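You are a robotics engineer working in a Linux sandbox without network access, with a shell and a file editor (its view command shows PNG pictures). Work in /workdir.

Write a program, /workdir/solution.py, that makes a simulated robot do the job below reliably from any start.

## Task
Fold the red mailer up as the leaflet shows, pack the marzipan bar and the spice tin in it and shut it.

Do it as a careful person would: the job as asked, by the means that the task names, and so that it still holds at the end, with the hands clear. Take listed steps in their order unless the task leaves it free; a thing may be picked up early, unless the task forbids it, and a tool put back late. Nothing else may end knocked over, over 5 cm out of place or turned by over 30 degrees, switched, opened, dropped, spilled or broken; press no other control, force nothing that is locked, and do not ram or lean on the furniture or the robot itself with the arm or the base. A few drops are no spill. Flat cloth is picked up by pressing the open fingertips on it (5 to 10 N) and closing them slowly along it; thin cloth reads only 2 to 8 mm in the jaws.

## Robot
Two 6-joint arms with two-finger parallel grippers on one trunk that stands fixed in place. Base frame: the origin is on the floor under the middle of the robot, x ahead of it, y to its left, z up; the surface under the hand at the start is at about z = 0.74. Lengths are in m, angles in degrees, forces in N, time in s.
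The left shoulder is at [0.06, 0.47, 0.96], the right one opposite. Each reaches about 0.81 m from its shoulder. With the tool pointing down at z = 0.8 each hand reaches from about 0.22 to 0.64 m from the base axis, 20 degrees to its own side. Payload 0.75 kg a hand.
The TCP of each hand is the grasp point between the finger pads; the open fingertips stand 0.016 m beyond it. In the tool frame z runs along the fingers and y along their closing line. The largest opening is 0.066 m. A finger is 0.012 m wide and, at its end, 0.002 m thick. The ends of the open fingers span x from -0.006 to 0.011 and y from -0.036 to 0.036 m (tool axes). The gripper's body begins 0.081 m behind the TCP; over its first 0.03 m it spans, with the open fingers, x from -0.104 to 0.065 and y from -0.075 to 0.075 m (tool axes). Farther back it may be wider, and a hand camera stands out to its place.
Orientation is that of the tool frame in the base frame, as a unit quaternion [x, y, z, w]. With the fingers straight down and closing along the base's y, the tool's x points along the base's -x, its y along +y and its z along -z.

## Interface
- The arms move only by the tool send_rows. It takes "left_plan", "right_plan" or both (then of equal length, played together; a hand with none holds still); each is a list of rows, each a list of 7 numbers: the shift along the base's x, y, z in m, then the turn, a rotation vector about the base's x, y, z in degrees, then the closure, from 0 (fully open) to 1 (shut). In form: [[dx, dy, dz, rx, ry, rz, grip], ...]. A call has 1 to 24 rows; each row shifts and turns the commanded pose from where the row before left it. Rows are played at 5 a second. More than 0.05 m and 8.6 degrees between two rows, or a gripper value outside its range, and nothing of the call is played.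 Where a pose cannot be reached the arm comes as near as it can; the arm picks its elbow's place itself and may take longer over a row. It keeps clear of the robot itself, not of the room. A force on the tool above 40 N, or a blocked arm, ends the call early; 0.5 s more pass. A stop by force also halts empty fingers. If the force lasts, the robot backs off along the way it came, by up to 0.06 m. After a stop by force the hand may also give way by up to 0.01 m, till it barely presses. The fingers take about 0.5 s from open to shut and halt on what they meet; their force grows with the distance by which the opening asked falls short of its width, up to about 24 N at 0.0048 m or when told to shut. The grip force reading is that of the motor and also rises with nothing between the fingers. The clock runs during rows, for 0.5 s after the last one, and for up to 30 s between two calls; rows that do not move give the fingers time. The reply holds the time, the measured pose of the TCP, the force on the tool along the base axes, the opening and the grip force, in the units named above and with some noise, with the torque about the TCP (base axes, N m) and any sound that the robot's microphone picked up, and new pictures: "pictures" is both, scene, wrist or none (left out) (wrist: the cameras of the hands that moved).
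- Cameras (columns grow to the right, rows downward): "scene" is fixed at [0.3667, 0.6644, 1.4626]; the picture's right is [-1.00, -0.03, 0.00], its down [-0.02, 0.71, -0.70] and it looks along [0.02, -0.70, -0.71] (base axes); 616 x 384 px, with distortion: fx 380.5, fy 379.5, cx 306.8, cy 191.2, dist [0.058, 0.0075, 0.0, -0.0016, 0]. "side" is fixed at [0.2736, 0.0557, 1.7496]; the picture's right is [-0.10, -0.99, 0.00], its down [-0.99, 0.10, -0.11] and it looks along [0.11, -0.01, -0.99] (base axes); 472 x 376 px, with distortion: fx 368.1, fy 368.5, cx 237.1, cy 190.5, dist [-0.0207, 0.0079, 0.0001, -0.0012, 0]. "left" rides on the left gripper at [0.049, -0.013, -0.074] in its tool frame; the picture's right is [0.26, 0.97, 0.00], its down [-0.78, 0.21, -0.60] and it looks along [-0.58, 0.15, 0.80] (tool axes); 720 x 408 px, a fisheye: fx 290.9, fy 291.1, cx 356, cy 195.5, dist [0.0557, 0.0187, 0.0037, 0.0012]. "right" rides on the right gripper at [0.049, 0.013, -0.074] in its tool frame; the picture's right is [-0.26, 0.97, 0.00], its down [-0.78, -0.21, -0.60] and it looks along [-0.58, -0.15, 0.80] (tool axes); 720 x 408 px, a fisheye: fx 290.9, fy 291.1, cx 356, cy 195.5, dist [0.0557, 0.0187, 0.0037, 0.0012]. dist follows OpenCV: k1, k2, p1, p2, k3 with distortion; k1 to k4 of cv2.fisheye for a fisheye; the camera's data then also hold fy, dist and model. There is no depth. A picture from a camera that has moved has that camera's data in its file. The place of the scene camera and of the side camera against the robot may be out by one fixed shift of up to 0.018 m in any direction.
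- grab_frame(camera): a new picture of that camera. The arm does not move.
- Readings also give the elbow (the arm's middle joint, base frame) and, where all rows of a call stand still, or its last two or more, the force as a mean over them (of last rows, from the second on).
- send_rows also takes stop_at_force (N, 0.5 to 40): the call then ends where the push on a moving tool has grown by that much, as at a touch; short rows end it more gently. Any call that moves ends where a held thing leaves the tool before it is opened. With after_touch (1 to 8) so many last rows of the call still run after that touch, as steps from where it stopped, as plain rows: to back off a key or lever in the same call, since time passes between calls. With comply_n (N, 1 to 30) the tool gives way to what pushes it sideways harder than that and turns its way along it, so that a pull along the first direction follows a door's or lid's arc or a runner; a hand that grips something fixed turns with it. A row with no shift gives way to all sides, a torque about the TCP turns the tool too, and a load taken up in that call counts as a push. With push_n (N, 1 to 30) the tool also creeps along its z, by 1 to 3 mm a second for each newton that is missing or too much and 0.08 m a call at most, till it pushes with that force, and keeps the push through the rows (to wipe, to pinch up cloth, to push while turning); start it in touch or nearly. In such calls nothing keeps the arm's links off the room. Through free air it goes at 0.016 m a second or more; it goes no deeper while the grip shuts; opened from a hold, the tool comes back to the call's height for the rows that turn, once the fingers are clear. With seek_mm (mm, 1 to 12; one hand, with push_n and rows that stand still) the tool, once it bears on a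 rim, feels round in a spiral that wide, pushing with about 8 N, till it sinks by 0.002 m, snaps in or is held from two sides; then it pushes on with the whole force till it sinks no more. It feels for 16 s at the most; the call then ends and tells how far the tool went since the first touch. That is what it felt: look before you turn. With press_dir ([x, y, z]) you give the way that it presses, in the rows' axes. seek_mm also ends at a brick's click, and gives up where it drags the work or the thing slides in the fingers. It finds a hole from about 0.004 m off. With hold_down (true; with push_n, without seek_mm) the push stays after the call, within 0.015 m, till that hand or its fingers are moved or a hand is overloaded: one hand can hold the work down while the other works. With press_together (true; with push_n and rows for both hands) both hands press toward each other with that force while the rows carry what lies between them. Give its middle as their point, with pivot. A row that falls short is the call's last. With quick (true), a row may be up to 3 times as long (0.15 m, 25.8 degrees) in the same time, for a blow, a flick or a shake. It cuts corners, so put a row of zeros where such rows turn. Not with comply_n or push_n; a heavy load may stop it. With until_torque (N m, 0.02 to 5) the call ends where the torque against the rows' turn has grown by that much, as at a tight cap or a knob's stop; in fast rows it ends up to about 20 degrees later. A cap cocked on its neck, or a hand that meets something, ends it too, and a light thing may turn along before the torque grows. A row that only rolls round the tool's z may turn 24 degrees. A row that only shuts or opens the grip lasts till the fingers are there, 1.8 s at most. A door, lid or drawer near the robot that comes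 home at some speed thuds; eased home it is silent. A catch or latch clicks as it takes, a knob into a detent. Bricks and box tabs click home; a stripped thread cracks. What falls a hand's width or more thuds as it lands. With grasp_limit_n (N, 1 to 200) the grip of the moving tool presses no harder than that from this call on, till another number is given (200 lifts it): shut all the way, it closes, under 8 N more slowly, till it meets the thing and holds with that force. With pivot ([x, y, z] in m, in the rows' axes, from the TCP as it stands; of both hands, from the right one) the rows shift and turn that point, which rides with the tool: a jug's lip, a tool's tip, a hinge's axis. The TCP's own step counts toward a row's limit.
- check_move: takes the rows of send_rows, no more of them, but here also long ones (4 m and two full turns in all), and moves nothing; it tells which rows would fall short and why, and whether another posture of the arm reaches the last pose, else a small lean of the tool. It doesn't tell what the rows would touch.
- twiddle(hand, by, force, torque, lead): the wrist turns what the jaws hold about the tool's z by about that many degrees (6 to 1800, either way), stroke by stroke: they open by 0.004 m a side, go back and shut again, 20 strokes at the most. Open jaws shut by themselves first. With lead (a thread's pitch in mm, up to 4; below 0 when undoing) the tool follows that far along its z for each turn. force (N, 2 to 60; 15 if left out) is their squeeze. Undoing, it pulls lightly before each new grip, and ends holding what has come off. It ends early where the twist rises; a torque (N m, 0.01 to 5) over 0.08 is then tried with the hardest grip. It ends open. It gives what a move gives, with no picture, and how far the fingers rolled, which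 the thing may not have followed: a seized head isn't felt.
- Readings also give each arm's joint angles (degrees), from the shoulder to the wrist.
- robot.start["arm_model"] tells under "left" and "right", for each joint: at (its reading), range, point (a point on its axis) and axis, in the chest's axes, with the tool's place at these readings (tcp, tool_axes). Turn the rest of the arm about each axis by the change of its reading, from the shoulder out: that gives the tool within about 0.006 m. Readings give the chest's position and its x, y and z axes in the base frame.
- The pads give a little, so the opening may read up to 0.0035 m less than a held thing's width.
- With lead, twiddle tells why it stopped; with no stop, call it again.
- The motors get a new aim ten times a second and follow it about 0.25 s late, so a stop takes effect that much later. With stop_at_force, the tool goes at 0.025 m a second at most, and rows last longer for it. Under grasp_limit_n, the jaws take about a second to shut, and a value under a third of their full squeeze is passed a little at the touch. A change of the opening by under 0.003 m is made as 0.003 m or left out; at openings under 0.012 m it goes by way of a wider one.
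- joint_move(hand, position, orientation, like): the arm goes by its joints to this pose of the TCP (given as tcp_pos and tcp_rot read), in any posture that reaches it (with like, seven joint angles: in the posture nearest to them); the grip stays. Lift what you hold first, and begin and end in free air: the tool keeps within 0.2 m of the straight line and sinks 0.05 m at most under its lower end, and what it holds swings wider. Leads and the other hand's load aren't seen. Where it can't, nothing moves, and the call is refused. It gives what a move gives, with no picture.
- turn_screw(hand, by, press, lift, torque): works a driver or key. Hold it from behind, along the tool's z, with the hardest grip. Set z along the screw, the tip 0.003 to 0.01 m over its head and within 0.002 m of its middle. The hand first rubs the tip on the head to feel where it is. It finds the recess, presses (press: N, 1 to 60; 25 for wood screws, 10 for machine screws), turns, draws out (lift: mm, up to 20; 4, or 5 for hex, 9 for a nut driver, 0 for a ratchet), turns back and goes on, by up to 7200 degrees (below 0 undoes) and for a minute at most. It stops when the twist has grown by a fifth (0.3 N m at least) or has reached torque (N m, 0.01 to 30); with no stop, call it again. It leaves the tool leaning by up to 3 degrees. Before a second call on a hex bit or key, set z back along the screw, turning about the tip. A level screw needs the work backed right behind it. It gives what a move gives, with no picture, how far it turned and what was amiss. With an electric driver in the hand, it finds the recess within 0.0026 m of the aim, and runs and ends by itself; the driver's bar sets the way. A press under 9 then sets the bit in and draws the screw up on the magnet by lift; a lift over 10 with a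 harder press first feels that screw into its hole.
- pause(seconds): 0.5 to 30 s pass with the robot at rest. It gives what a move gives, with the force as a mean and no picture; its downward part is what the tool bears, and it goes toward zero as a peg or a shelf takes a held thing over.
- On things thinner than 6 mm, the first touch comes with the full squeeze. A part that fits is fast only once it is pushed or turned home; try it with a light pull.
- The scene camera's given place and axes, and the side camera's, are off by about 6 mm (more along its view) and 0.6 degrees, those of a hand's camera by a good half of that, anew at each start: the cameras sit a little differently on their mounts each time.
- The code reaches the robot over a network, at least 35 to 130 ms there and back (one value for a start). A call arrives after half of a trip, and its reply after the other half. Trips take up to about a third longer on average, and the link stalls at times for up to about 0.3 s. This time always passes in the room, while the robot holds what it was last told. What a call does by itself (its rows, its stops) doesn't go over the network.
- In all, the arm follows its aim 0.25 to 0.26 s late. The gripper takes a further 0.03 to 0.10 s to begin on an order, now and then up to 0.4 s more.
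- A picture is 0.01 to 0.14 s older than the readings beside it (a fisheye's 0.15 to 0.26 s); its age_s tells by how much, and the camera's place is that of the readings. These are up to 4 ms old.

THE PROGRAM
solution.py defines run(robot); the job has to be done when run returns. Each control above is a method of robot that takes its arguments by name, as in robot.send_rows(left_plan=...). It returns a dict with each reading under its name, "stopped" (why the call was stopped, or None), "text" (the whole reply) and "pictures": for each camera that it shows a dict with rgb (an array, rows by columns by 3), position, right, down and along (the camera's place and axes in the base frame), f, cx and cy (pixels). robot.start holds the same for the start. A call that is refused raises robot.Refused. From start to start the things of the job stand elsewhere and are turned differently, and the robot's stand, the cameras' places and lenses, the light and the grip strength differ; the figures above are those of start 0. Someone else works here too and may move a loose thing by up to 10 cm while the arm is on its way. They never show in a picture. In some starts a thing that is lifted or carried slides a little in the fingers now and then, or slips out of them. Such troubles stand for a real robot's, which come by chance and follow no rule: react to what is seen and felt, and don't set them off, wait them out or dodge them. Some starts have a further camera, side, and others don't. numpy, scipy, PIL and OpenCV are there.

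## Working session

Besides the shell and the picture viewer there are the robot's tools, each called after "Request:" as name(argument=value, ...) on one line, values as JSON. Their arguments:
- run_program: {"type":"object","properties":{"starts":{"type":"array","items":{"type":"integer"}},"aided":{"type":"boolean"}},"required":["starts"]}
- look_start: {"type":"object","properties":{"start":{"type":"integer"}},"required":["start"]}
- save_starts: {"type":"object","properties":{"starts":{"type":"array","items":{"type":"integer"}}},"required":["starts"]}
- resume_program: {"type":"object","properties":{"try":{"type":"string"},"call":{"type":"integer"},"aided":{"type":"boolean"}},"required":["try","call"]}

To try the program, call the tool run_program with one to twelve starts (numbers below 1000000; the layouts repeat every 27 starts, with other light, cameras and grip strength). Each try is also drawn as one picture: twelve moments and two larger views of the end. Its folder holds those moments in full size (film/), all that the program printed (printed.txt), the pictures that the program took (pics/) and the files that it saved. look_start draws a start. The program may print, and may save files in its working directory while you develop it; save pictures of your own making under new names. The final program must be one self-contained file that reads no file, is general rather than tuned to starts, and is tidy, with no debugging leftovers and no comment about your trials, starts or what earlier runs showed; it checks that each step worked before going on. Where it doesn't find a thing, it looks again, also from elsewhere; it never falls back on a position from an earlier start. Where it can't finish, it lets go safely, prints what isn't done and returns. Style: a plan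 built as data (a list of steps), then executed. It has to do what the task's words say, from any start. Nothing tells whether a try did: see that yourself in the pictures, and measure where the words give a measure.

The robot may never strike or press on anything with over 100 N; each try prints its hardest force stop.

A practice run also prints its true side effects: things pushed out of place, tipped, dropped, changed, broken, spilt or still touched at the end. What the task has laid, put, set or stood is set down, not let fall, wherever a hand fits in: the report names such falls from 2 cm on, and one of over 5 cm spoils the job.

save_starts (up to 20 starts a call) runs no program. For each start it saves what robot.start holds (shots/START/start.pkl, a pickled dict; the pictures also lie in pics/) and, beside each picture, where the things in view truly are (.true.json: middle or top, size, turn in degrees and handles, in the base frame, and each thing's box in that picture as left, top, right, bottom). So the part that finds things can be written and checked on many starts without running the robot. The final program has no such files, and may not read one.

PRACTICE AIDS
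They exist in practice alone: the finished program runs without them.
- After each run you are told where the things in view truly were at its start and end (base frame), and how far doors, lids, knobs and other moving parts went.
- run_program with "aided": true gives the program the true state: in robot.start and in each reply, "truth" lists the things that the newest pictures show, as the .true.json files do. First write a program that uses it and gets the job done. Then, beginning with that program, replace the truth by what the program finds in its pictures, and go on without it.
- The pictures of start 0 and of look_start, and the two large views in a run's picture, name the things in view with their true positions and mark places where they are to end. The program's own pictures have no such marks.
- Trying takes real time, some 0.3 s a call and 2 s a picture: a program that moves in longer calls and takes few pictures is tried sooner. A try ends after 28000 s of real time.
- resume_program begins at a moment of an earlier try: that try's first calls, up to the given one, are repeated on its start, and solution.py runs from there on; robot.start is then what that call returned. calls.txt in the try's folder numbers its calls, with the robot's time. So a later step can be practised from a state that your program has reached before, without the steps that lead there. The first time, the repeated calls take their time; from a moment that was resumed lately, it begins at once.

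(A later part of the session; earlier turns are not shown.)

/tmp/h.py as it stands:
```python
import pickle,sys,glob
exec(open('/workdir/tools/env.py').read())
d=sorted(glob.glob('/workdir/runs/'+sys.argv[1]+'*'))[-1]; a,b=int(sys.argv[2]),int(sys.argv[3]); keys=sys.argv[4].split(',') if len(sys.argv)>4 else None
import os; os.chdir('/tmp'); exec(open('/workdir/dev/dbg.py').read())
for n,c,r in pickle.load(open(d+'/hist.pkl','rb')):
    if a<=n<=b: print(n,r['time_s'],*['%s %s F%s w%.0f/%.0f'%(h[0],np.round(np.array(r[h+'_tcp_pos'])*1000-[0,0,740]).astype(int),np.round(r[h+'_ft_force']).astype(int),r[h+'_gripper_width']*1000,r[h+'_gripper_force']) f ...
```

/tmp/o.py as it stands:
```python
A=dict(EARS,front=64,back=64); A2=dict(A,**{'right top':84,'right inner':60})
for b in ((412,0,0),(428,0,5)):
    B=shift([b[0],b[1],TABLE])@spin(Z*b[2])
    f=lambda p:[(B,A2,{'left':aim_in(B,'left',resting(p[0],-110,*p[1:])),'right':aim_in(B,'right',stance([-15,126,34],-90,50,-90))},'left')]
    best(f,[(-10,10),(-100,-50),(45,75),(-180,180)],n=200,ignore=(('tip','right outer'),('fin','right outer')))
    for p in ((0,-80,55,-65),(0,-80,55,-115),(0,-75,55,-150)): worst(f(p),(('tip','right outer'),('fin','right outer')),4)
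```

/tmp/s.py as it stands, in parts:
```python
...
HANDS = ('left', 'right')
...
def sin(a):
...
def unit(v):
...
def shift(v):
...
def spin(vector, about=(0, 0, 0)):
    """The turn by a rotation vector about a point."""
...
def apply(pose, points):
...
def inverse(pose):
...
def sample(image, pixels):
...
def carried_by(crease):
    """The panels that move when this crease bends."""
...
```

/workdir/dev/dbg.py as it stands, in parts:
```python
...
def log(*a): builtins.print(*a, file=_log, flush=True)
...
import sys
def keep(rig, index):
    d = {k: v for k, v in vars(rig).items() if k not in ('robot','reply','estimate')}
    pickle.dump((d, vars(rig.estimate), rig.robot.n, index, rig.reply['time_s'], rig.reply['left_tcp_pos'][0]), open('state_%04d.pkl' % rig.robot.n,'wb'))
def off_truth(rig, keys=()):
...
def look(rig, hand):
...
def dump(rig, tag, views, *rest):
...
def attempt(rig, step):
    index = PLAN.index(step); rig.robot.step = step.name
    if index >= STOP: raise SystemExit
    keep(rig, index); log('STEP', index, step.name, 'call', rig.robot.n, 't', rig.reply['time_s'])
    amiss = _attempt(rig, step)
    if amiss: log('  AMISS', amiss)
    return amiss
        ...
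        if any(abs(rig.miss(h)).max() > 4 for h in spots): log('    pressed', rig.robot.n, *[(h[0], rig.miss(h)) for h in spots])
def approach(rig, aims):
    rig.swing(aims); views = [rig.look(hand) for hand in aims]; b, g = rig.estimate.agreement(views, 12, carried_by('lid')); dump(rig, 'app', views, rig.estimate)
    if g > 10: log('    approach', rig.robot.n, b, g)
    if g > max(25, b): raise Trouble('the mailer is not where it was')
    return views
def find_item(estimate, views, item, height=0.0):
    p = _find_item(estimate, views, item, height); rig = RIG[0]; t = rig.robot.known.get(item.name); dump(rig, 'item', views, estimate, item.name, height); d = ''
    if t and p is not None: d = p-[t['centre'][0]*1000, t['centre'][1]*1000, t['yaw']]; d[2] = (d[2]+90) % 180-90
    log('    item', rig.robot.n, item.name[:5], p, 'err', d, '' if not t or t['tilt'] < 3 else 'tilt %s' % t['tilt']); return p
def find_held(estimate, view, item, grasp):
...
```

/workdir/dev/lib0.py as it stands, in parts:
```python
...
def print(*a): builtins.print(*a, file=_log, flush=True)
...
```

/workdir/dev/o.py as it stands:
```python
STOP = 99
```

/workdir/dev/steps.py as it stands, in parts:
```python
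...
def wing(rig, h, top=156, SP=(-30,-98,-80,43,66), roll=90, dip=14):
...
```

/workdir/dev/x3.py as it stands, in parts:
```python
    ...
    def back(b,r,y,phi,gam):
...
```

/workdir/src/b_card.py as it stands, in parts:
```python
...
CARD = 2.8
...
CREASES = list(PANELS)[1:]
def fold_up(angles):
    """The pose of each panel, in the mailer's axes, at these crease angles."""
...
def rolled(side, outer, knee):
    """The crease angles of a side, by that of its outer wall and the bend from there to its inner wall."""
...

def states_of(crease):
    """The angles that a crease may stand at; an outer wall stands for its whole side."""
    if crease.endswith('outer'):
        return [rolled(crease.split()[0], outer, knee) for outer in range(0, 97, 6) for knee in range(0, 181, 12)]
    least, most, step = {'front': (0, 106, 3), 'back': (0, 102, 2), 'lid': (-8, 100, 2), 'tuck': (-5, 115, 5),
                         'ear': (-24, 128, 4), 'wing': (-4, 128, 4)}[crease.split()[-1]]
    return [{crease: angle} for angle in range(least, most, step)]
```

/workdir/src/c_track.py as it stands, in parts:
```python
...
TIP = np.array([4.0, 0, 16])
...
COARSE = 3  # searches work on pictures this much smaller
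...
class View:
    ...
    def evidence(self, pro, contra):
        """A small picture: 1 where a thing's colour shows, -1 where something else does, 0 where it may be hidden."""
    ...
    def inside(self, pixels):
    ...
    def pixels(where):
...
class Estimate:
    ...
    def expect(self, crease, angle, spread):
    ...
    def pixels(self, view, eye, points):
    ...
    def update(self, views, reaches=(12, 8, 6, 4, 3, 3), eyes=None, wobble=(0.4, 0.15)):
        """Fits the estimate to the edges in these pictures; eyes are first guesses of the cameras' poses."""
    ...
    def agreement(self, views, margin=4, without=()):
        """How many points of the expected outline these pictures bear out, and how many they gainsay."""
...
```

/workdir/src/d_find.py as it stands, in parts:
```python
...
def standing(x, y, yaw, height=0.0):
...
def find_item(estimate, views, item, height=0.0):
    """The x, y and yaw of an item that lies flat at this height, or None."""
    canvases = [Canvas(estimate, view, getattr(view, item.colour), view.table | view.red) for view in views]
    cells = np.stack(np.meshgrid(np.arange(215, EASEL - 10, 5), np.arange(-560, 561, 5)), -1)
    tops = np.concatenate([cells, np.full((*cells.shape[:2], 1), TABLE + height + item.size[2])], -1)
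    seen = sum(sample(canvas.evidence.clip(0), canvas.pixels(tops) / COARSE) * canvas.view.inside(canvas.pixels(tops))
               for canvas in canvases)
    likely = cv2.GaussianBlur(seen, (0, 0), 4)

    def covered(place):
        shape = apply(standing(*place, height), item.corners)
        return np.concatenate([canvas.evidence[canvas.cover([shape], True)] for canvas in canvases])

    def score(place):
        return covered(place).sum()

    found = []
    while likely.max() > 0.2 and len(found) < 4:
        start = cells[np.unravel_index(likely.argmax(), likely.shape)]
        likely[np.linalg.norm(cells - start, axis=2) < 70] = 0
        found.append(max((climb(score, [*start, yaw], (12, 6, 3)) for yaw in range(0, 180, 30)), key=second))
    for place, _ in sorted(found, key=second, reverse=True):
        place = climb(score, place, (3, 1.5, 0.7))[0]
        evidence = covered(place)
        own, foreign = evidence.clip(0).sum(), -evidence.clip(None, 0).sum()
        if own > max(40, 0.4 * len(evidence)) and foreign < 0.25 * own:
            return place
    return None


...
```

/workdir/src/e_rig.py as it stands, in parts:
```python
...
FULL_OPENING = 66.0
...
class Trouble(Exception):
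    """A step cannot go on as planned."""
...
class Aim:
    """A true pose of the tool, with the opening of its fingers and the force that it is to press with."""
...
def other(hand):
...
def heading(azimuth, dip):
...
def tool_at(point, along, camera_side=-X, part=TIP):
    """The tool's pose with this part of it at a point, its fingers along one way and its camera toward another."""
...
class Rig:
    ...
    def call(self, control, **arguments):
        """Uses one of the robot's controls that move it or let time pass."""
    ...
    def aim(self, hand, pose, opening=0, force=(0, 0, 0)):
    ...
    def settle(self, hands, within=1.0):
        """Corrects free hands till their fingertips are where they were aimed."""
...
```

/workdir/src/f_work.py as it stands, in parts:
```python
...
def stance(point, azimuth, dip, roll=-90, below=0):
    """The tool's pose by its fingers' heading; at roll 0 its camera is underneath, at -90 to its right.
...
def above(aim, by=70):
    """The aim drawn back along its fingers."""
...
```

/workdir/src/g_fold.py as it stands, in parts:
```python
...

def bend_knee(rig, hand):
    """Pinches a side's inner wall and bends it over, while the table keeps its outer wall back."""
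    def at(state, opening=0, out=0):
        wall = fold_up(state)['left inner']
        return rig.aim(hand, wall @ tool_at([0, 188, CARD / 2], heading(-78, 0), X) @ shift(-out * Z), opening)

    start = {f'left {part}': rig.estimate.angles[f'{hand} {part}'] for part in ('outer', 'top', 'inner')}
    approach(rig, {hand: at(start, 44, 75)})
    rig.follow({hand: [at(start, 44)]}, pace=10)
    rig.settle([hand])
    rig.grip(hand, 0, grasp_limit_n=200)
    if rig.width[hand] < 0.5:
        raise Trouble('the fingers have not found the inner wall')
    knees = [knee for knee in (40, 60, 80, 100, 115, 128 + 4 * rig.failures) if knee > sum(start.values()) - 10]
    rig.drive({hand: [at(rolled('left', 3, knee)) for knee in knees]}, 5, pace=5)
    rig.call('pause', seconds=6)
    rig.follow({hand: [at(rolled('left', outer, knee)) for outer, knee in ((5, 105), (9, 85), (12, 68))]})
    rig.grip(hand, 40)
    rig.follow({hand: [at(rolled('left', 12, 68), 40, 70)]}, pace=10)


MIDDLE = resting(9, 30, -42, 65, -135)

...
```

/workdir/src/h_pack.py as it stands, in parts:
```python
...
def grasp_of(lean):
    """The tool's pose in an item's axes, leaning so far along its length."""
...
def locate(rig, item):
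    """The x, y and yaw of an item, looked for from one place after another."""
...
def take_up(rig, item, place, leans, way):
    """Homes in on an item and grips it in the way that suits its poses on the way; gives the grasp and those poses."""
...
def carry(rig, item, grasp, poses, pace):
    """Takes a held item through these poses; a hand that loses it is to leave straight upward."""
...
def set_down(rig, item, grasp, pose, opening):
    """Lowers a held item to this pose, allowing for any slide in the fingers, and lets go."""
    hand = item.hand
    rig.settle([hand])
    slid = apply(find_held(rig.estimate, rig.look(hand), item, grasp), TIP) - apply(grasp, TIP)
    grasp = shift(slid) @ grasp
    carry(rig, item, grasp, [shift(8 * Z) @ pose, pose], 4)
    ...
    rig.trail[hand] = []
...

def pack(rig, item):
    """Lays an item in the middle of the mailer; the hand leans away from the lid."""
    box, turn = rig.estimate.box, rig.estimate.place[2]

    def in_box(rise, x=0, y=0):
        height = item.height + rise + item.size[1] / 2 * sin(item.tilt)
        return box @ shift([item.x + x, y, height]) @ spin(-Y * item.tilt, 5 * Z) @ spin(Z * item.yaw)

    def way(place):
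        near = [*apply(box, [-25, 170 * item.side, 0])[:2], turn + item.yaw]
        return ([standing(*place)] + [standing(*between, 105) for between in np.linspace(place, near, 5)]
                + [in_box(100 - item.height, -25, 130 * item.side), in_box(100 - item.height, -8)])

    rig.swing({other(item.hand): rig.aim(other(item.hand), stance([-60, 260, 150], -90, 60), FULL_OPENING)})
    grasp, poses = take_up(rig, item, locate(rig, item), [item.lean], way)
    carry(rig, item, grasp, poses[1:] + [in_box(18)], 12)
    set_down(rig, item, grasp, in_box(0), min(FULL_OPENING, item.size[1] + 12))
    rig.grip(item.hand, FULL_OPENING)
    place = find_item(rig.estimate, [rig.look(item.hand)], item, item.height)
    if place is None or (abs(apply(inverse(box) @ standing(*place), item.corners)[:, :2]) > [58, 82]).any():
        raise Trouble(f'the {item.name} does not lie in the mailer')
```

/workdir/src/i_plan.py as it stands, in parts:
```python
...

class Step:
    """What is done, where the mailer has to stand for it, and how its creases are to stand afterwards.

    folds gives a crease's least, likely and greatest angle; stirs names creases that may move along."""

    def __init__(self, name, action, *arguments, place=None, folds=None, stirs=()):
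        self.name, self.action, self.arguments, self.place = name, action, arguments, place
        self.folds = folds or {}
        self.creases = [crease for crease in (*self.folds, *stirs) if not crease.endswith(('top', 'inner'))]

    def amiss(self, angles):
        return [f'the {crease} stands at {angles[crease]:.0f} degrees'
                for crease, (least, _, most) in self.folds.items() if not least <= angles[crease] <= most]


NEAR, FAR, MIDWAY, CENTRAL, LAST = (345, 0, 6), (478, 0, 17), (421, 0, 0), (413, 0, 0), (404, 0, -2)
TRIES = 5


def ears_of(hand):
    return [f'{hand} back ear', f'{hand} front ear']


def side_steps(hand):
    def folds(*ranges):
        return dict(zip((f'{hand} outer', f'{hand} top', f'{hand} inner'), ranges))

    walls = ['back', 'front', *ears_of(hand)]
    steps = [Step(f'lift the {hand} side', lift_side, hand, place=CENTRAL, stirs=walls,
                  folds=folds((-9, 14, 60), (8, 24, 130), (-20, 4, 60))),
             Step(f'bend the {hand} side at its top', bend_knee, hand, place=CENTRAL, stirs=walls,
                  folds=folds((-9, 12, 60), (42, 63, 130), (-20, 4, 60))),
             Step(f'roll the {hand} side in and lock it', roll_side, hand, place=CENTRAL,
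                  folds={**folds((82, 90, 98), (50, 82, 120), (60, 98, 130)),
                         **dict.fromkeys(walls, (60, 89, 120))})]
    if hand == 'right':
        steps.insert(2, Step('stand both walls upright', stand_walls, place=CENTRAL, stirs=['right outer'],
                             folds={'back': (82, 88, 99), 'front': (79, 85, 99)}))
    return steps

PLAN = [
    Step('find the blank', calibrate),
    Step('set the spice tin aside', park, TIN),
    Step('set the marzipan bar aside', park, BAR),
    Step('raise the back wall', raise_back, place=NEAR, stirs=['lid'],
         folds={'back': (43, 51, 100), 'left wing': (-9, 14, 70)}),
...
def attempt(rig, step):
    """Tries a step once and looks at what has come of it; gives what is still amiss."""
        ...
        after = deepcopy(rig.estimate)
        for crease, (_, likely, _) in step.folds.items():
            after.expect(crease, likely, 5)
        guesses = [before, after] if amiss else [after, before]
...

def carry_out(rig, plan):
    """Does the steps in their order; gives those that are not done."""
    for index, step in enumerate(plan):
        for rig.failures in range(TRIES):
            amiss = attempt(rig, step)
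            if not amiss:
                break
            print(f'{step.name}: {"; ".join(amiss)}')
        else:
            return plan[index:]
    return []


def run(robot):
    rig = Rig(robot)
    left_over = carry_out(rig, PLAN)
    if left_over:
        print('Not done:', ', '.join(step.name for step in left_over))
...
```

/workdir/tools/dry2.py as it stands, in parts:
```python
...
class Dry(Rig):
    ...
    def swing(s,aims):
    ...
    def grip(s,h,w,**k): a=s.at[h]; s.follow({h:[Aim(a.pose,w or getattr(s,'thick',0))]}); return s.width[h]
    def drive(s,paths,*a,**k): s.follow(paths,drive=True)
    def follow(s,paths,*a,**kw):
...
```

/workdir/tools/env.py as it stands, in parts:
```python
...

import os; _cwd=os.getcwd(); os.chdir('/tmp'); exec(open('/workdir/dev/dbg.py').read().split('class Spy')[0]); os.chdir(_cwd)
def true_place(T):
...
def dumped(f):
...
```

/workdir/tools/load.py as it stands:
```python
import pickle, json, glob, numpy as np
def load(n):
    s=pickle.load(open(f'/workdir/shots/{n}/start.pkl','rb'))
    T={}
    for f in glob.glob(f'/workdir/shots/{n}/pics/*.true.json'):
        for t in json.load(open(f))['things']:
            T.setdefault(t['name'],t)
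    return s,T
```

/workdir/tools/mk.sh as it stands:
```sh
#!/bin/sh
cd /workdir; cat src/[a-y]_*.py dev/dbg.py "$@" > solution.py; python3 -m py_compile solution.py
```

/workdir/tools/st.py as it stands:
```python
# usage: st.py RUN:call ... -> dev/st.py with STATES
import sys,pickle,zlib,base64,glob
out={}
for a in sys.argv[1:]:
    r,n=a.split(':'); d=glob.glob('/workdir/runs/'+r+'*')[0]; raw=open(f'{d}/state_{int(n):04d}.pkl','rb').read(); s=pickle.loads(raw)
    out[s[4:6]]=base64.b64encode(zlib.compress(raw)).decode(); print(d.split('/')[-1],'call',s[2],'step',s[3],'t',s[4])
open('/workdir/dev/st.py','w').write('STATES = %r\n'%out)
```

View /workdir/out/a.png

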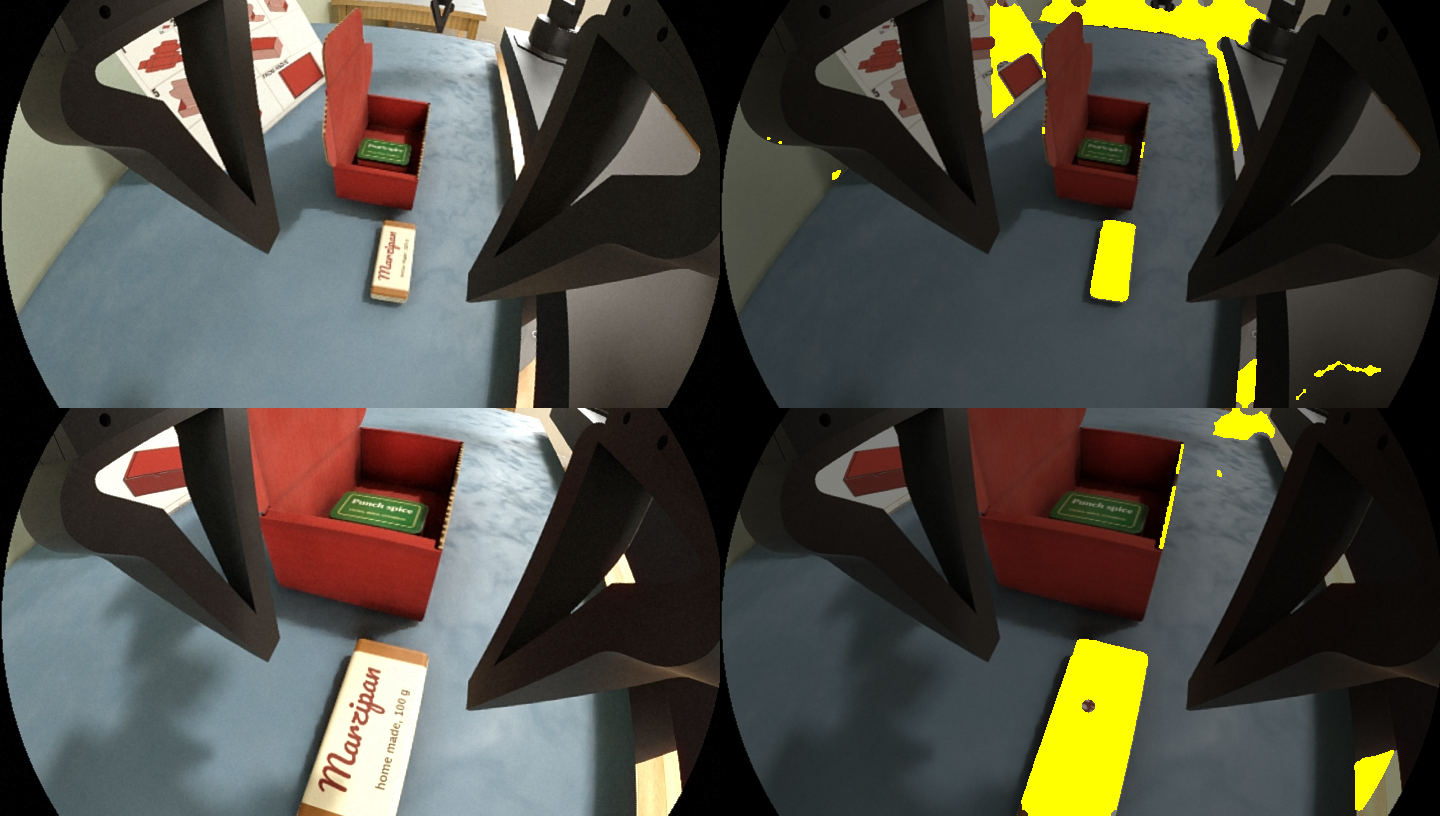

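```bash
cd /workdir && python3 - <<'EOF'
import re
def sub(f,a,b):
    s=open(f).read(); assert s.count(a)==1,(f,a,s.count(a)); open(f,'w').write(s.replace(a,b))
f='src/g_fold.py'
s=open(f).read(); i=s.index('def bend_knee'); j=s.index('MIDDLE = resting')
s=s[:i]+'''def bend_knee(rig, hand):
    """Pinches a side's inner wall and bends it over, while the table keeps its outer wall back."""
    def at(outer, knee, opening=0, out=0):
        wall = fold_up(rolled('left', outer, knee))['left inner']
        return rig.aim(hand, wall @ tool_at([-41, 204, CARD / 2], heading(-77, 0)) @ shift(-out * Z), opening)

    start = rig.estimate.angles[hand + ' outer'], bend_of(rig.estimate.angles, hand + ' knee')
    approach(rig, {hand: at(*start, 50, 60)})
    rig.follow({hand: [at(*start, 50)]}, pace=10)
    rig.settle([hand])
    if rig.grip(hand, 0, grasp_limit_n=200) < 0.5:
        raise Trouble('the fingers have not found the inner wall')
    keys = (8, 40), (5, 55), (3, 70), (3, 85), (3, 100), (3, 112), (3, 119 + 3 * rig.failures)
    rig.drive({hand: [at(*key) for key in keys if key[1] > start[1]]}, 5, pace=4)
    rig.call('pause', seconds=10)
    rig.follow({hand: [at(5, 104), at(8, 87), at(10, 70)]})
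    rig.grip(hand, 60)
    rig.follow({hand: [at(10, 70, 60, 60)]}, pace=10)


'''+s[j:]
open(f,'w').write(s)
sub('src/b_card.py','''def states_of(crease):''','''def bend_of(angles, crease):
    """A crease's angle; a side's knee is the bend of the two creases along its top together."""
    if crease.endswith('knee'):
        return sum(angles[crease.replace('knee', part)] for part in ('top', 'inner'))
    return angles[crease]


def states_of(crease):''')
f='src/i_plan.py'
s=open(f).read(); i=s.index('class Step'); j=s.index('NEAR, FAR')
s=s[:i]+'''class Step:
    """What is done, where the mailer has to stand for it, and how its creases are to stand afterwards.

    folds gives a crease's least, likely and greatest angle; stirs names creases that may move along; needs names
    earlier steps that are done again if a failure has undone them."""

    def __init__(self, name, action, *arguments, place=None, folds=None, stirs=(), needs=()):
        self.name, self.action, self.arguments, self.place, self.needs = name, action, arguments, place, needs
        self.folds = folds or {}
        self.creases = [crease for crease in (*self.folds, *stirs) if crease in CREASES]

    def likely(self):
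        angles = {crease: likely for crease, (_, likely, _) in self.folds.items()}
        for side in HANDS:
            if side + ' knee' in angles:
                angles.update(rolled(side, angles[side + ' outer'], angles.pop(side + ' knee')))
        return angles

    def amiss(self, angles):
        return [f'the {crease} stands at {bend_of(angles, crease):.0f} degrees'
                for crease, (least, _, most) in self.folds.items() if not least <= bend_of(angles, crease) <= most]


'''+s[j:]
i=s.index('def side_steps'); j=s.index('PLAN = [')
s=s[:i]+'''def side_steps(hand):
    outer, knee, walls = hand + ' outer', hand + ' knee', ['back', 'front', *ears_of(hand)]
    lift = Step(f'lift the {hand} side', lift_side, hand, place=CENTRAL, stirs=walls,
                folds={outer: (-9, 16, 60), knee: (10, 27, 140)})
    ready = [Step(f'bend the {hand} side at its top', bend_knee, hand, place=CENTRAL, stirs=walls,
                  folds={outer: (-9, 12, 99), knee: (48, 62, 190)})]
    if hand == 'right':
        ready.append(Step('stand both walls upright', stand_walls, place=CENTRAL, stirs=[outer],
                          folds={'back': (82, 88, 99), 'front': (79, 85, 99)}))
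    roll = Step(f'roll the {hand} side in and lock it', roll_side, hand, place=CENTRAL, needs=ready,
                folds={outer: (82, 90, 98), knee: (160, 180, 200), **dict.fromkeys(walls, (60, 89, 120))})
    return [lift, *ready, roll]


'''+s[j:]
s=s.replace('''        for crease, (_, likely, _) in step.folds.items():
            after.expect(crease, likely, 5)''','''        for crease, angle in step.likely().items():
            after.expect(crease, angle, 5)''')
i=s.index('def carry_out'); j=s.index('def run(')
s=s[:i]+'''def carry_out(rig, plan):
    """Does the steps in their order; gives those that are not done."""
    to_do, failures = list(plan), dict.fromkeys(PLAN, 0)
    while to_do and failures[to_do[0]] < TRIES:
        step = to_do[0]
        rig.failures = failures[step]
        amiss = attempt(rig, step)
        if amiss:
            print(f'{step.name}: {"; ".join(amiss)}')
            failures[step] += 1
            to_do[:0] = [earlier for earlier in step.needs if earlier.amiss(rig.estimate.angles)]
        else:
            to_do.remove(step)
    return to_do


'''+s[j:]
open(f,'w').write(s)

# item search: only steeply seen ground
sub('src/d_find.py','''    seen = sum(sample(canvas.evidence.clip(0), canvas.pixels(tops) / COARSE) * canvas.view.inside(canvas.pixels(tops))
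               for canvas in canvases)
''','''    seen = sum(sample(canvas.evidence.clip(0), canvas.pixels(tops) / COARSE) * canvas.view.inside(canvas.pixels(tops))
               * (unit(canvas.eye[:3, 3] - tops)[..., 2] > sin(30)) for canvas in canvases)
''')
EOF
sed -n 1,72p src/d_find.py; grep -n "def agreement" -A22 src/c_track.py; grep -n "def expect" -B1 -A14 src/c_track.py
```

```text
# ---------------------------------------------------------------- finding

def standing(x, y, yaw, height=0.0):
    return shift([x, y, TABLE + height]) @ spin(Z * yaw)


def second(pair):
    return pair[1]


def climb(score, start, steps):
    """The best place (x, y, yaw) near the start, and its score."""
    place, best = np.array(start, float), score(start)
    ways = np.stack(np.meshgrid(*[(-1, 0, 1)] * 3), -1).reshape(-1, 3)
    ways = ways[np.isin(abs(ways).sum(1), (1, 2))] * [1, 1, 0.5]
    for step in steps:
        for _ in range(6):
            scores = [score(place + step * way) for way in ways]
            if max(scores) <= best:
                break
            place, best = place + step * ways[np.argmax(scores)], max(scores)
    return place, best


class Canvas:
    """Draws shapes as a camera would see them, to weigh them against what it does see."""

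    def __init__(self, estimate, view, pro, contra):
        self.estimate, self.view, self.eye = estimate, view, estimate.camera(view)
        self.evidence = view.evidence(pro, contra)

    def pixels(self, points):
        return self.estimate.pixels(self.view, self.eye, points)

    def cover(self, shapes, convex=False):
        mask = np.zeros(self.evidence.shape, np.uint8)
        corners = np.int32(((self.pixels(np.vstack(shapes)) + 0.5) / COARSE - 0.5) * 16)
        for polygon in np.split(corners, np.cumsum([len(shape) for shape in shapes[:-1]], dtype=int)):
            cv2.fillPoly(mask, [cv2.convexHull(polygon) if convex else polygon], 1, shift=4)
        return mask > 0

    def weigh(self, shapes, convex=False):
        return self.evidence[self.cover(shapes, convex)].sum()

    def stripes(self, poses, names):
        """How well the picture bears out those cut faces of these panels that it ought to show."""
        points = np.vstack([apply(poses[name], PANELS[name].rim[PANELS[name].cut]) for name in names])
        outward = np.vstack([PANELS[name].outward[PANELS[name].cut] @ poses[name][:3, :3].T for name in names])
        rays, pixels = points - self.eye[:3, 3], self.pixels(points)
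        shown = self.view.inside(pixels) & ((unit(rays) * outward).sum(1) < -0.3)
        shown[shown] = first_hit(poses, self.eye[:3, 3], rays[shown]) > 0.98
        return sample(self.view.stripe_evidence, pixels[shown]).sum()


def card_canvases(estimate, views):
    return [Canvas(estimate, view, view.red, view.other) for view in views]


def best_place(estimate, canvases, starts, steps):
    """Where the mailer, folded as it is thought to be, best covers the red."""
    shapes = [apply(pose, PANELS[name].shape) for name, pose in fold_up(estimate.angles).items()]

    def score(place):
        pose = standing(*place)
        return sum(canvas.weigh([apply(pose, shape) for shape in shapes]) for canvas in canvases)

    return max((climb(score, start, steps) for start in starts), key=second)[0]


def best_state(estimate, canvases, crease):
276:    def agreement(self, views, margin=4, without=()):
277-        """How many points of the expected outline these pictures bear out, and how many they gainsay."""
278-        borne = gainsaid = 0
279-        for view in views:
280-            _, pixels, normals, owner, free, band = self.edges(view, self.camera(view), margin + 1)
281-            free &= ~np.isin(owner, without)
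282-            inner, outer = (pixels + way * (band / 2 + margin)[:, None] * normals for way in (-1, 1))
283-            borne += (free & shows(view.red, inner) & shows(view.ground, outer)).sum()
284-            gainsaid += (free & (shows(view.ground, inner) | shows(view.red, outer))).sum()
285-        return borne, gainsaid
286-
287-
288-def outline_gaps(view, pixels, normals, reach):
289-    """How far along each normal the red gives way to the background."""
290-    steps = np.arange(-reach - 4, reach + 4.1)
291-    line = pixels[:, None] + steps[:, None] * normals[:, None]
292-    red, ground = shows(view.red, line), shows(view.ground, line)
293-    border = red[:, 1:-7] & red[:, 3:-5] & ~red[:, 4:-4] & ground[:, 7:-1] & ground[:, 8:]
294-    best = np.where(border, abs(steps[4:-4] - 0.5), np.inf).argmin(1)
295-    near = steps[4:-4][best, None] - 0.5 + np.linspace(-3, 3, 13)
296-    drop = -np.diff(sample(view.warmth, pixels[:, None] + near[..., None] * normals[:, None]), axis=1)
297-    weight = np.clip(drop, 0, None)**2 + 1e-6
298-    return np.where(border.any(1), (weight * (near[:, 1:] + near[:, :-1]) / 2).sum(1) / weight.sum(1), np.nan)
167-
168:    def expect(self, crease, angle, spread):
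169-        self.handled.add(crease)
170-        self.forget(self.FOLD + CREASES.index(crease), spread, angle)
171-
172-    def put(self, place, distance, turn):
173-        """The mailer stands at this x, y and yaw, within about this much."""
174-        for index, value, spread in zip((0, 1, 5), place, (distance, distance, turn)):
175-            self.forget(self.BOX + index, spread, value)
176-
177-    def loosened(self):
178-        """A copy to be fitted to new pictures: it has the arms as calibrated, and the creases may have given."""
179-        result = deepcopy(self)
180-        result.mean, result.cov = deepcopy(self.calibration)
181-        result.put(self.place, 4, 2)
182-        for crease in self.handled:
```

```bash
cd /workdir && python3 - <<'EOF'
exec(open('/workdir/tools/env.py').read())
for f in sorted(glob.glob('/workdir/runs/057_start2[459]/held_*.pkl')+glob.glob('/workdir/runs/055_start16/held_*.pkl')+glob.glob('/workdir/runs/057_start2[459]/item_0[5-9]*.pkl')):
    vs,rest,T=dumped(f); E=rest[0]
    if 'item' in f and not rest[2]: continue
    print(f[18:],rest[1][:5],*map(int,E.agreement(vs,12,carried_by('lid'))))
EOF
time python3 tools/items.py 057_start25 057_start24 057_start22
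```

```text
start16/held_0031.pkl spice 41 0
start16/held_0051.pkl marzi 51 2
start16/held_0507.pkl spice 25 0
start16/held_0537.pkl marzi 42 2
start24/held_0034.pkl spice 42 0
start24/held_0052.pkl marzi 56 4
start24/held_0711.pkl spice 38 6
start24/held_0743.pkl marzi 0 40
start24/item_0717.pkl spice 83 6
start24/item_0749.pkl marzi 0 63
start25/held_0028.pkl spice 79 0
start25/held_0052.pkl marzi 55 0
start25/held_0573.pkl spice 32 2
start25/held_0659.pkl marzi 37 0
start25/item_0579.pkl spice 89 0
start25/item_0665.pkl marzi 60 0
start29/held_0031.pkl spice 22 0
start29/held_0050.pkl marzi 88 1
start29/held_0598.pkl spice 39 2
start29/held_0629.pkl marzi 51 1
start29/item_0604.pkl spice 90 0
start29/item_0635.pkl marzi 62 0
057_start22 16s:7,4,3 18s:2,3,-0 21s:2,2,1 30s:3,2,0 33m:-3,1,1 35m:-4,2,2 38m:-3,1,2 48m:-2,2,1
057_start24 17s:-1,4,2 19s:-2,5,0 23s:6,4,-0 26s:-2,4,-1 29s:-2,5,1 39s:-4,6,2 41m:-6,4,1 43m:-4,4,1 47m:-3,4,0 57m:-6,5,-0 700s:0,2,3 702s:-1,4,1 704s:-2,5,-0 717s:-4,6,-1 729m:-6,6,2 731m:-5,5,0 734m:-5,5,0 749m:4,-6,-12
057_start25 17s:-4,1,3 19s:-2,0,1 22s:-4,-0,-1 33s:-4,2,-2 36m:2,-3,0 38m:1,-2,1 43m:2,-2,4 46m:0,-2,-1 48m:2,-2,1 57m:1,-2,-1 558s:0,-2,4 561s:-3,-0,-1 563s:-4,0,-2 579s:0,1,-0 591m:2,0,2 593m:4,0,-0 596m:3,-2,-1 621m:5,-2,0 623m:2,1,1 647m:4,-4,3 649m:2,-2,1 652m:2,2,0 665m:0,0,0
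real	0m11.033s
user	0m11.088s
sys	0m0.092s
```

```bash
cd /workdir && python3 - <<'EOF'
def sub(f,a,b):
    s=open(f).read(); assert s.count(a)==1,(f,a,s.count(a)); open(f,'w').write(s.replace(a,b))
sub('src/f_work.py','''def approach(rig, aims):
    """Swings the hands to their aims, and makes sure that the mailer is still where it was."""
    rig.swing(aims)
    views = [rig.look(hand) for hand in aims]
    borne, gainsaid = rig.estimate.agreement(views, 12, carried_by('lid'))
    if gainsaid > max(25, borne):
        raise Trouble('the mailer is not where it was')
    return views
''','''def confirm(rig, hands):
    """Makes sure, by pictures from these hands, that the mailer is still where it was."""
    views = [rig.look(hand) for hand in hands]
    borne, gainsaid = rig.estimate.agreement(views, 12, carried_by('lid'))
    if gainsaid > max(25, borne):
        raise Trouble('the mailer is not where it was')
    return views


def approach(rig, aims):
    rig.swing(aims)
    return confirm(rig, aims)
''')
f='src/h_pack.py'
sub(f,'''find_held(rig.estimate, rig.look(hand), item, grasp), TIP)''','''find_held(rig.estimate, *confirm(rig, [hand]), item, grasp), TIP)''')
s=open(f).read(); i=s.index('def pack(')
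s=s[:i]+'''def pack(rig, item):
    """Lays an item in the middle of the mailer; the hand leans away from the lid and goes round its wing."""
    box, turn = rig.estimate.box, rig.estimate.place[2]
    clear = min(-25, -55 * sin(rig.estimate.angles[item.hand + ' wing']))

    def in_box(rise, x=0, y=0):
        height = item.height + rise + item.size[1] / 2 * sin(item.tilt)
        return box @ shift([item.x + x, y, height]) @ spin(-Y * item.tilt, 5 * Z) @ spin(Z * item.yaw)

    def way(place):
        near = [*apply(box, [clear, 170 * item.side, 0])[:2], turn + item.yaw]
        return ([standing(*place)] + [standing(*between, 105) for between in np.linspace(place, near, 5)]
                + [in_box(100 - item.height, x, y * item.side) for x, y in ((clear, 130), (clear + 12, 20), (-8, 0))])

    def corners(place):
        return apply(inverse(box) @ standing(*place), item.corners)[:, :2]

    rig.swing({other(item.hand): rig.aim(other(item.hand), stance([-60, 260, 150], -90, 60), FULL_OPENING)})
    place = locate(rig, item)
    if (abs(corners(place).mean(0)) > [60, 100]).any():
        grasp, poses = take_up(rig, item, place, [item.lean], way)
        carry(rig, item, grasp, poses[1:] + [in_box(18)], 12)
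        set_down(rig, item, grasp, in_box(0), min(FULL_OPENING, item.size[1] + 12))
    views = approach(rig, {item.hand: above(Aim(in_box(0) @ grasp_of(item.lean), FULL_OPENING), 90)})
    place = find_item(rig.estimate, views, item, item.height)
    if place is None or (abs(corners(place) - [3, 0]) > [56, 82]).any():
        raise Trouble(f'the {item.name} does not lie in the mailer')
'''
open(f,'w').write(s)
f='dev/dbg.py'
s=open(f).read(); i=s.index('def approach(rig, aims)'); j=s.index('def find_item(')
s=s[:i]+'''def confirm(rig, hands):
    views = [rig.look(hand) for hand in hands]; b, g = rig.estimate.agreement(views, 12, carried_by('lid')); dump(rig, 'app', views, rig.estimate)
    if g > 10: log('    approach', rig.robot.n, b, g)
    if g > max(25, b): raise Trouble('the mailer is not where it was')
    return views
'''+s[j:]
open(f,'w').write(s)
EOF
python3 tools/dry2.py "dry(bend_knee,('left',),CENTRAL,LIFTL,KNEEL,thick=3,show=(2,5,9,11),az=175,el=12); dry(bend_knee,('right',),CENTRAL,LIFTR,KNEER,thick=3)"
```

```text
bend_knee['left'] (413, 0, 0): 
bend_knee['right'] (413, 0, 0): 
```

View /workdir/out/a.png

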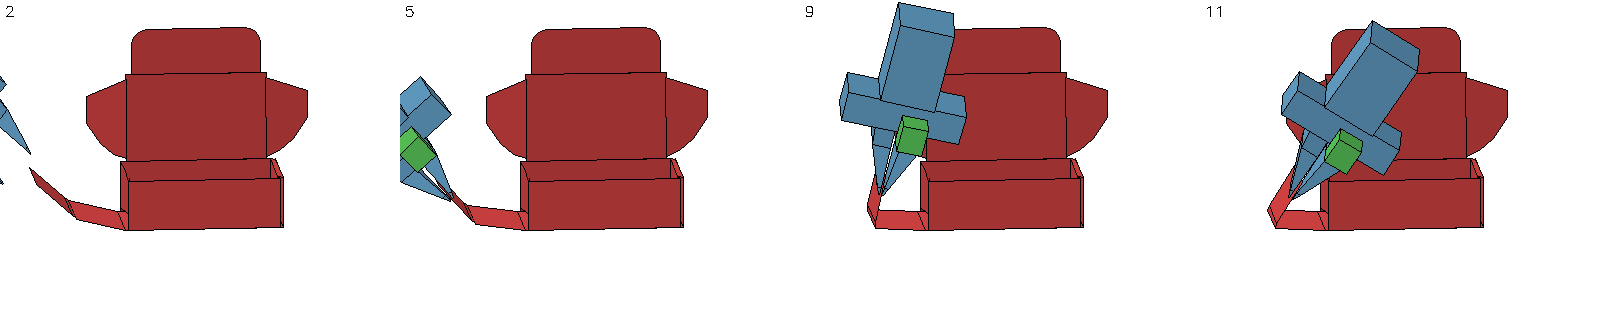

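```bash
cd /workdir && cp -r src backup/src_ctx12a && grep "^STEP" runs/057_start22/log.txt | sed -n 9,13p; python3 tools/st.py 057_start22:354 && echo "STOP = 10" > dev/o.py && tools/mk.sh dev/st.py dev/o.py && python3 -c "import ast;ast.parse(open('solution.py').read())"
```

```text
STEP 8 lift the right side call 315 t 568.3
STEP 9 bend the right side at its top call 354 t 640.8
STEP 10 stand both walls upright call 381 t 690.3
STEP 11 roll the right side in and lock it call 401 t 743.6
STEP 12 lift the left side call 443 t 807.9
057_start22 call 354 step 9 t 640.8
```

Request:
resume_program(try="057_start22", call=354, aided=true)

```text
start 22: the program ran to its end; ended at 688 s after 24 calls; force stops 0; side effects: none; picture: runs/058_start22/film.png
truly, at the start (base frame, m): red mailer middle [0.34, 0.001, 0.741], turned -57.0 degrees; marzipan bar middle [0.338, 0.316, 0.749], turned -46.0 degrees; red mailer inside top [0.344, 0.004, 0.743], turned -57.0 degrees; spice tin middle [0.447, -0.291, 0.749], turned -159.0 degrees; red mailer right front ear middle [0.332, -0.146, 0.741], turned to -0.0 degrees (shut 90.0, open 0.0); red mailer right outer wall middle [0.411, -0.108, 0.741], turned to -0.0 degrees (shut 90.0, open 0.0); red mailer right wall top middle [0.429, -0.137, 0.741], turned to 0.0 degrees (shut 90.0, open 0.0); red mailer front wall middle [0.266, -0.046, 0.741], turned to 0.0 degrees (shut 90.0, open 0.0); red mailer right inner wall middle [0.448, -0.166, 0.741], turned to 0.0 degrees (shut 90.0, open 0.0); red mailer right back ear middle [0.478, -0.053, 0.741], turned to 0.0 degrees (shut 90.0, open 0.0); red mailer left back ear middle [0.348, 0.149, 0.741], turned to 0.0 degrees (shut 90.0, open 0.0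); red mailer left outer wall middle [0.27, 0.111, 0.741], turned to -0.0 degrees (shut 90.0, open 0.0); red mailer left wall top middle [0.251, 0.14, 0.741], turned to 0.0 degrees (shut 90.0, open 0.0); red mailer left inner wall middle [0.232, 0.169, 0.741], turned to 0.0 degrees (shut 90.0, open 0.0); red mailer back wall middle [0.414, 0.049, 0.741], turned to -0.0 degrees (shut 90.0, open 0.0); red mailer left lid wing middle [0.428, 0.189, 0.741], turned to 0.0 degrees (shut 90.0, open 0.0)
truly, at the end (base frame, m): red mailer middle [0.408, 0.002, 0.741], turned -88.0 degrees; marzipan bar middle [0.302, 0.374, 0.749], turned -91.0 degrees; red mailer inside top [0.412, 0.002, 0.743], turned -88.0 degrees; spice tin middle [0.298, -0.378, 0.749], turned -91.0 degrees; red mailer right inner wall middle [0.413, -0.169, 0.786], turned to 5.4 degrees (shut 90.0, open 0.0); red mailer left inner wall middle [0.402, 0.201, 0.742], turned to -0.0 degrees (shut 90.0, open 0.0); red mailer right wall top middle [0.413, -0.16, 0.753], turned to 61.9 degrees (shut 90.0, open 0.0); red mailer left wall top middle [0.403, 0.166, 0.742], turned to 0.4 degrees (shut 90.0, open 0.0); red mailer right outer wall middle [0.412, -0.128, 0.746], turned to 7.6 degrees (shut 90.0, open 0.0); red mailer left outer wall middle [0.404, 0.132, 0.742], turned to 0.2 degrees (shut 90.0, open 0.0); red mailer right lid wing middle [0.514, -0.105, 0.85], turned to 0.1 degrees (shut 90.0, open 0.0); red mailer left lid wing middle [0.501, 0.114, 0.853], turned to 15.9 degrees (shut 90.0, open 0.0); red mailer right front ear middle [0.368, -0.092, 0.778], turned to 94.8 degrees (shut 90.0, open 0.0); red mailer right back ear middle [0.456, -0.09, 0.779], turned to 95.0 degrees (shut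 90.0, open 0.0); red mailer left back ear middle [0.45, 0.096, 0.779], turned to 95.4 degrees (shut 90.0, open 0.0); red mailer left front ear middle [0.363, 0.092, 0.778], turned to 97.4 degrees (shut 90.0, open 0.0)
truly, parts that move: red mailer right front ear turns from 90 (shut) to 0 (open) degrees: -0 at the start, -20 to 160.9 on the way, 94.8 at the end; red mailer right outer wall turns from 90 (shut) to 0 (open) degrees: -0 at the start, -0 to 38.9 on the way, 7.6 at the end; red mailer right wall top turns from 90 (shut) to 0 (open) degrees: 0 at the start, 0 to 106 on the way, 61.9 at the end; red mailer front wall turns from 90 (shut) to 0 (open) degrees: 0 at the start, 0 to 143.6 on the way, 72.1 at the end; red mailer right inner wall turns from 90 (shut) to 0 (open) degrees: 0 at the start, 0 to 16.5 on the way, 5.4 at the end; red mailer right back ear turns from 90 (shut) to 0 (open) degrees: 0 at the start, -8.3 to 161.7 on the way, 95 at the end; red mailer left back ear turns from 90 (shut) to 0 (open) degrees: 0 at the start, -20.9 to 162.4 on the way, 95.4 at the end; red mailer left outer wall turns from 90 (shut) to 0 (open) degrees: -0 at the start, -0 to 1.3 on the way, 0.2 at the end
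```

```bash
cd /workdir; cat runs/058_start22/log.txt | cut -c1-200; python3 tools/h.py 058_22 354 380 Ro,Rt,Ri,Rfe,F,B right | cut -c1-200
```

```text
STEP 9 bend the right side at its top call 354 t 641.0
    approach 357 72 20
  survey 378 place [410.6 2.4 2.1] err [2.6 0.4 0.1] t0 F=72/? B=68/? Rfe=98/95 Rbe=89/95 Ro=8/8 Rt=58/62 Ri=10/5
END 378 687.6 (408,2,741 y2 t0) Lbe=95.4 Lfe=97.4 Lw=15.9 Rbe=95.0 Rfe=94.8 Ri=5.4 Ro=7.6 Rt=61.9
355 bend_knee:1484>approach:1128>swing:1024 r[-42 -238 95] m[13 -7 6] w50 (411,4,741 y1 t0) Ro=15.5 Rt=24.3 Ri=3.9 Rfe=94.8
356 bend_knee:1484>approach:1128>swing:1024 r[-54 -232 91] m[1 -0 2] w50 (411,4,741 y1 t0) Ro=15.5 Rt=24.3 Ri=3.9 Rfe=94.8
358 bend_knee:1485>follow:975 r[-42 -189 50] m[-1 1 1] w50 (411,4,741 y1 t0) Ro=15.5 Rt=24.3 Ri=3.9 Rfe=94.8 F=72.0
359 bend_knee:1486>settle:1064 r[-40 -190 48] m[1 -0 -0] w50 (411,4,741 y1 t0) Ro=15.5 Rt=24.3 Ri=3.9 Rfe=94.8 F=72.0
360 bend_knee:1487>grip:1070 r[-40 -190 48] m[1 -0 -0] w2 (411,4,742 y1 t0) Ro=15.1 Rt=24.7 Ri=4.1 Rfe=94.8 F=72.0
361 bend_knee:1490>drive:982 r[-40 -188 43] m[1 0 1] w2 (410,4,741 y1 t0) Ro=6.8 Rt=35.5 Ri=8.9 Rfe=94.8 F=72.0
362 bend_knee:1490>drive:982 r[-40 -181 45] m[1 0 1] w2 (410,4,741 y1 t0) Ro=4.8 Rt=44.7 Ri=12.6 Rfe=94.8 F=72.0
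363 bend_knee:1490>drive:982 r[-41 -174 44] m[0 1 -1] w2 (410,5,742 y1 t0) Ro=1.6 Rt=54.1 Ri=16.0 Rfe=94.8 F=72.0 B=66.9
364 bend_knee:1490>drive:982 r[-40 -166 48] m[1 1 2] w2 (410,5,742 y1 t0) Ro=3.1 Rt=63.3 Ri=16.5 Rfe=94.8 F=72.0 B=66.9
365 bend_knee:1490>drive:982 r[-41 -158 46] m[-0 1 -1] w2 (410,4,742 y1 t0) Ro=1.1 Rt=76.5 Ri=16.5 Rfe=94.8 F=72.0 B=66.9
366 bend_knee:1490>drive:982 r[-42 -150 45] m[-1 -0 -0] w2 (408,3,741 y1 t0) Ro=1.5 Rt=88.0 Ri=16.2 Rfe=94.8 F=72.0 B=66.9
367 bend_knee:1490>drive:982 r[-42 -142 42] m[-1 0 -1] w2 (408,3,741 y2 t0) Ro=1.0 Rt=100.3 Ri=16.2 Rfe=94.8 F=72.0 B=66.9
368 bend_knee:1490>drive:982 r[-42 -139 41] m[-1 1 -1] w2 (408,3,742 y2 t0) Ro=1.5 Rt=103.5 Ri=16.1 Rfe=94.8 F=72.0 B=66.9
369 bend_knee:1491 r[-41 -139 41] m[-0 1 -1] w2 (408,3,741 y2 t0) Ro=1.9 Rt=106.0 Ri=13.7 Rfe=94.8 F=72.1 B=67.0
370 bend_knee:1492>follow:975 r[-41 -170 53] m[0 -1 -1] w2 (408,2,742 y2 t0) Ro=7.6 Rt=66.5 Ri=6.1 Rfe=94.8 F=72.1 B=67.0
371 bend_knee:1493>grip:1070 r[-41 -169 53] m[0 -0 -1] w60 (408,2,741 y2 t0) Ro=7.6 Rt=61.9 Ri=5.4 Rfe=94.8 F=72.1 B=67.1
372 bend_knee:1494>follow:975 r[-53 -179 111] m[1 0 -1] w60 (408,2,741 y2 t0) Ro=7.6 Rt=61.9 Ri=5.4 Rfe=94.8 F=72.1
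373 survey:1965>survey:1246>look_from:1225>swing r[-3 -165 189] m[2 0 -1] w66 (408,2,741 y2 t0) Ro=7.6 Rt=61.9 Ri=5.4 Rfe=94.8
376 survey:1965>survey:1246>look_from:1225>swing r[6 -280 109] m[1 -0 -1] w66 (408,2,741 y2 t0) Ro=7.6 Rt=61.9 Ri=5.4 Rfe=94.8
```

```bash
cd /workdir
ls runs/058_start22/*.pkl | xargs -n1 basename | tr '\n' ' '; cat tools/st.py; echo "STOP = 15" > dev/o.py && tools/mk.sh dev/st.py dev/o.py
```

```text
app_0357.pkl fit_0378.pkl hist.pkl state_0354.pkl # usage: st.py RUN:call ... -> dev/st.py with STATES
import sys,pickle,zlib,base64,glob
out={}
for a in sys.argv[1:]:
    r,n=a.split(':'); d=glob.glob('/workdir/runs/'+r+'*')[0]; raw=open(f'{d}/state_{int(n):04d}.pkl','rb').read(); s=pickle.loads(raw)
    out[s[4:6]]=base64.b64encode(zlib.compress(raw)).decode(); print(d.split('/')[-1],'call',s[2],'step',s[3],'t',s[4])
open('/workdir/dev/st.py','w').write('STATES = %r\n'%out)
```

```bash
cd /workdir && sed -i 's/    if index >= STOP: raise SystemExit\n//' dev/dbg.py && python3 - <<'EOF'
s=open('/workdir/dev/dbg.py').read()
s=s.replace("""    if index >= STOP: raise SystemExit
    keep(rig, index); log(""","""    keep(rig, index)
    if index >= STOP: raise SystemExit
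    log(""")
open('/workdir/dev/dbg.py','w').write(s)
EOF
echo "STOP = 17" > dev/o.py && tools/mk.sh dev/st.py dev/o.py
```

```text
(no output)
```

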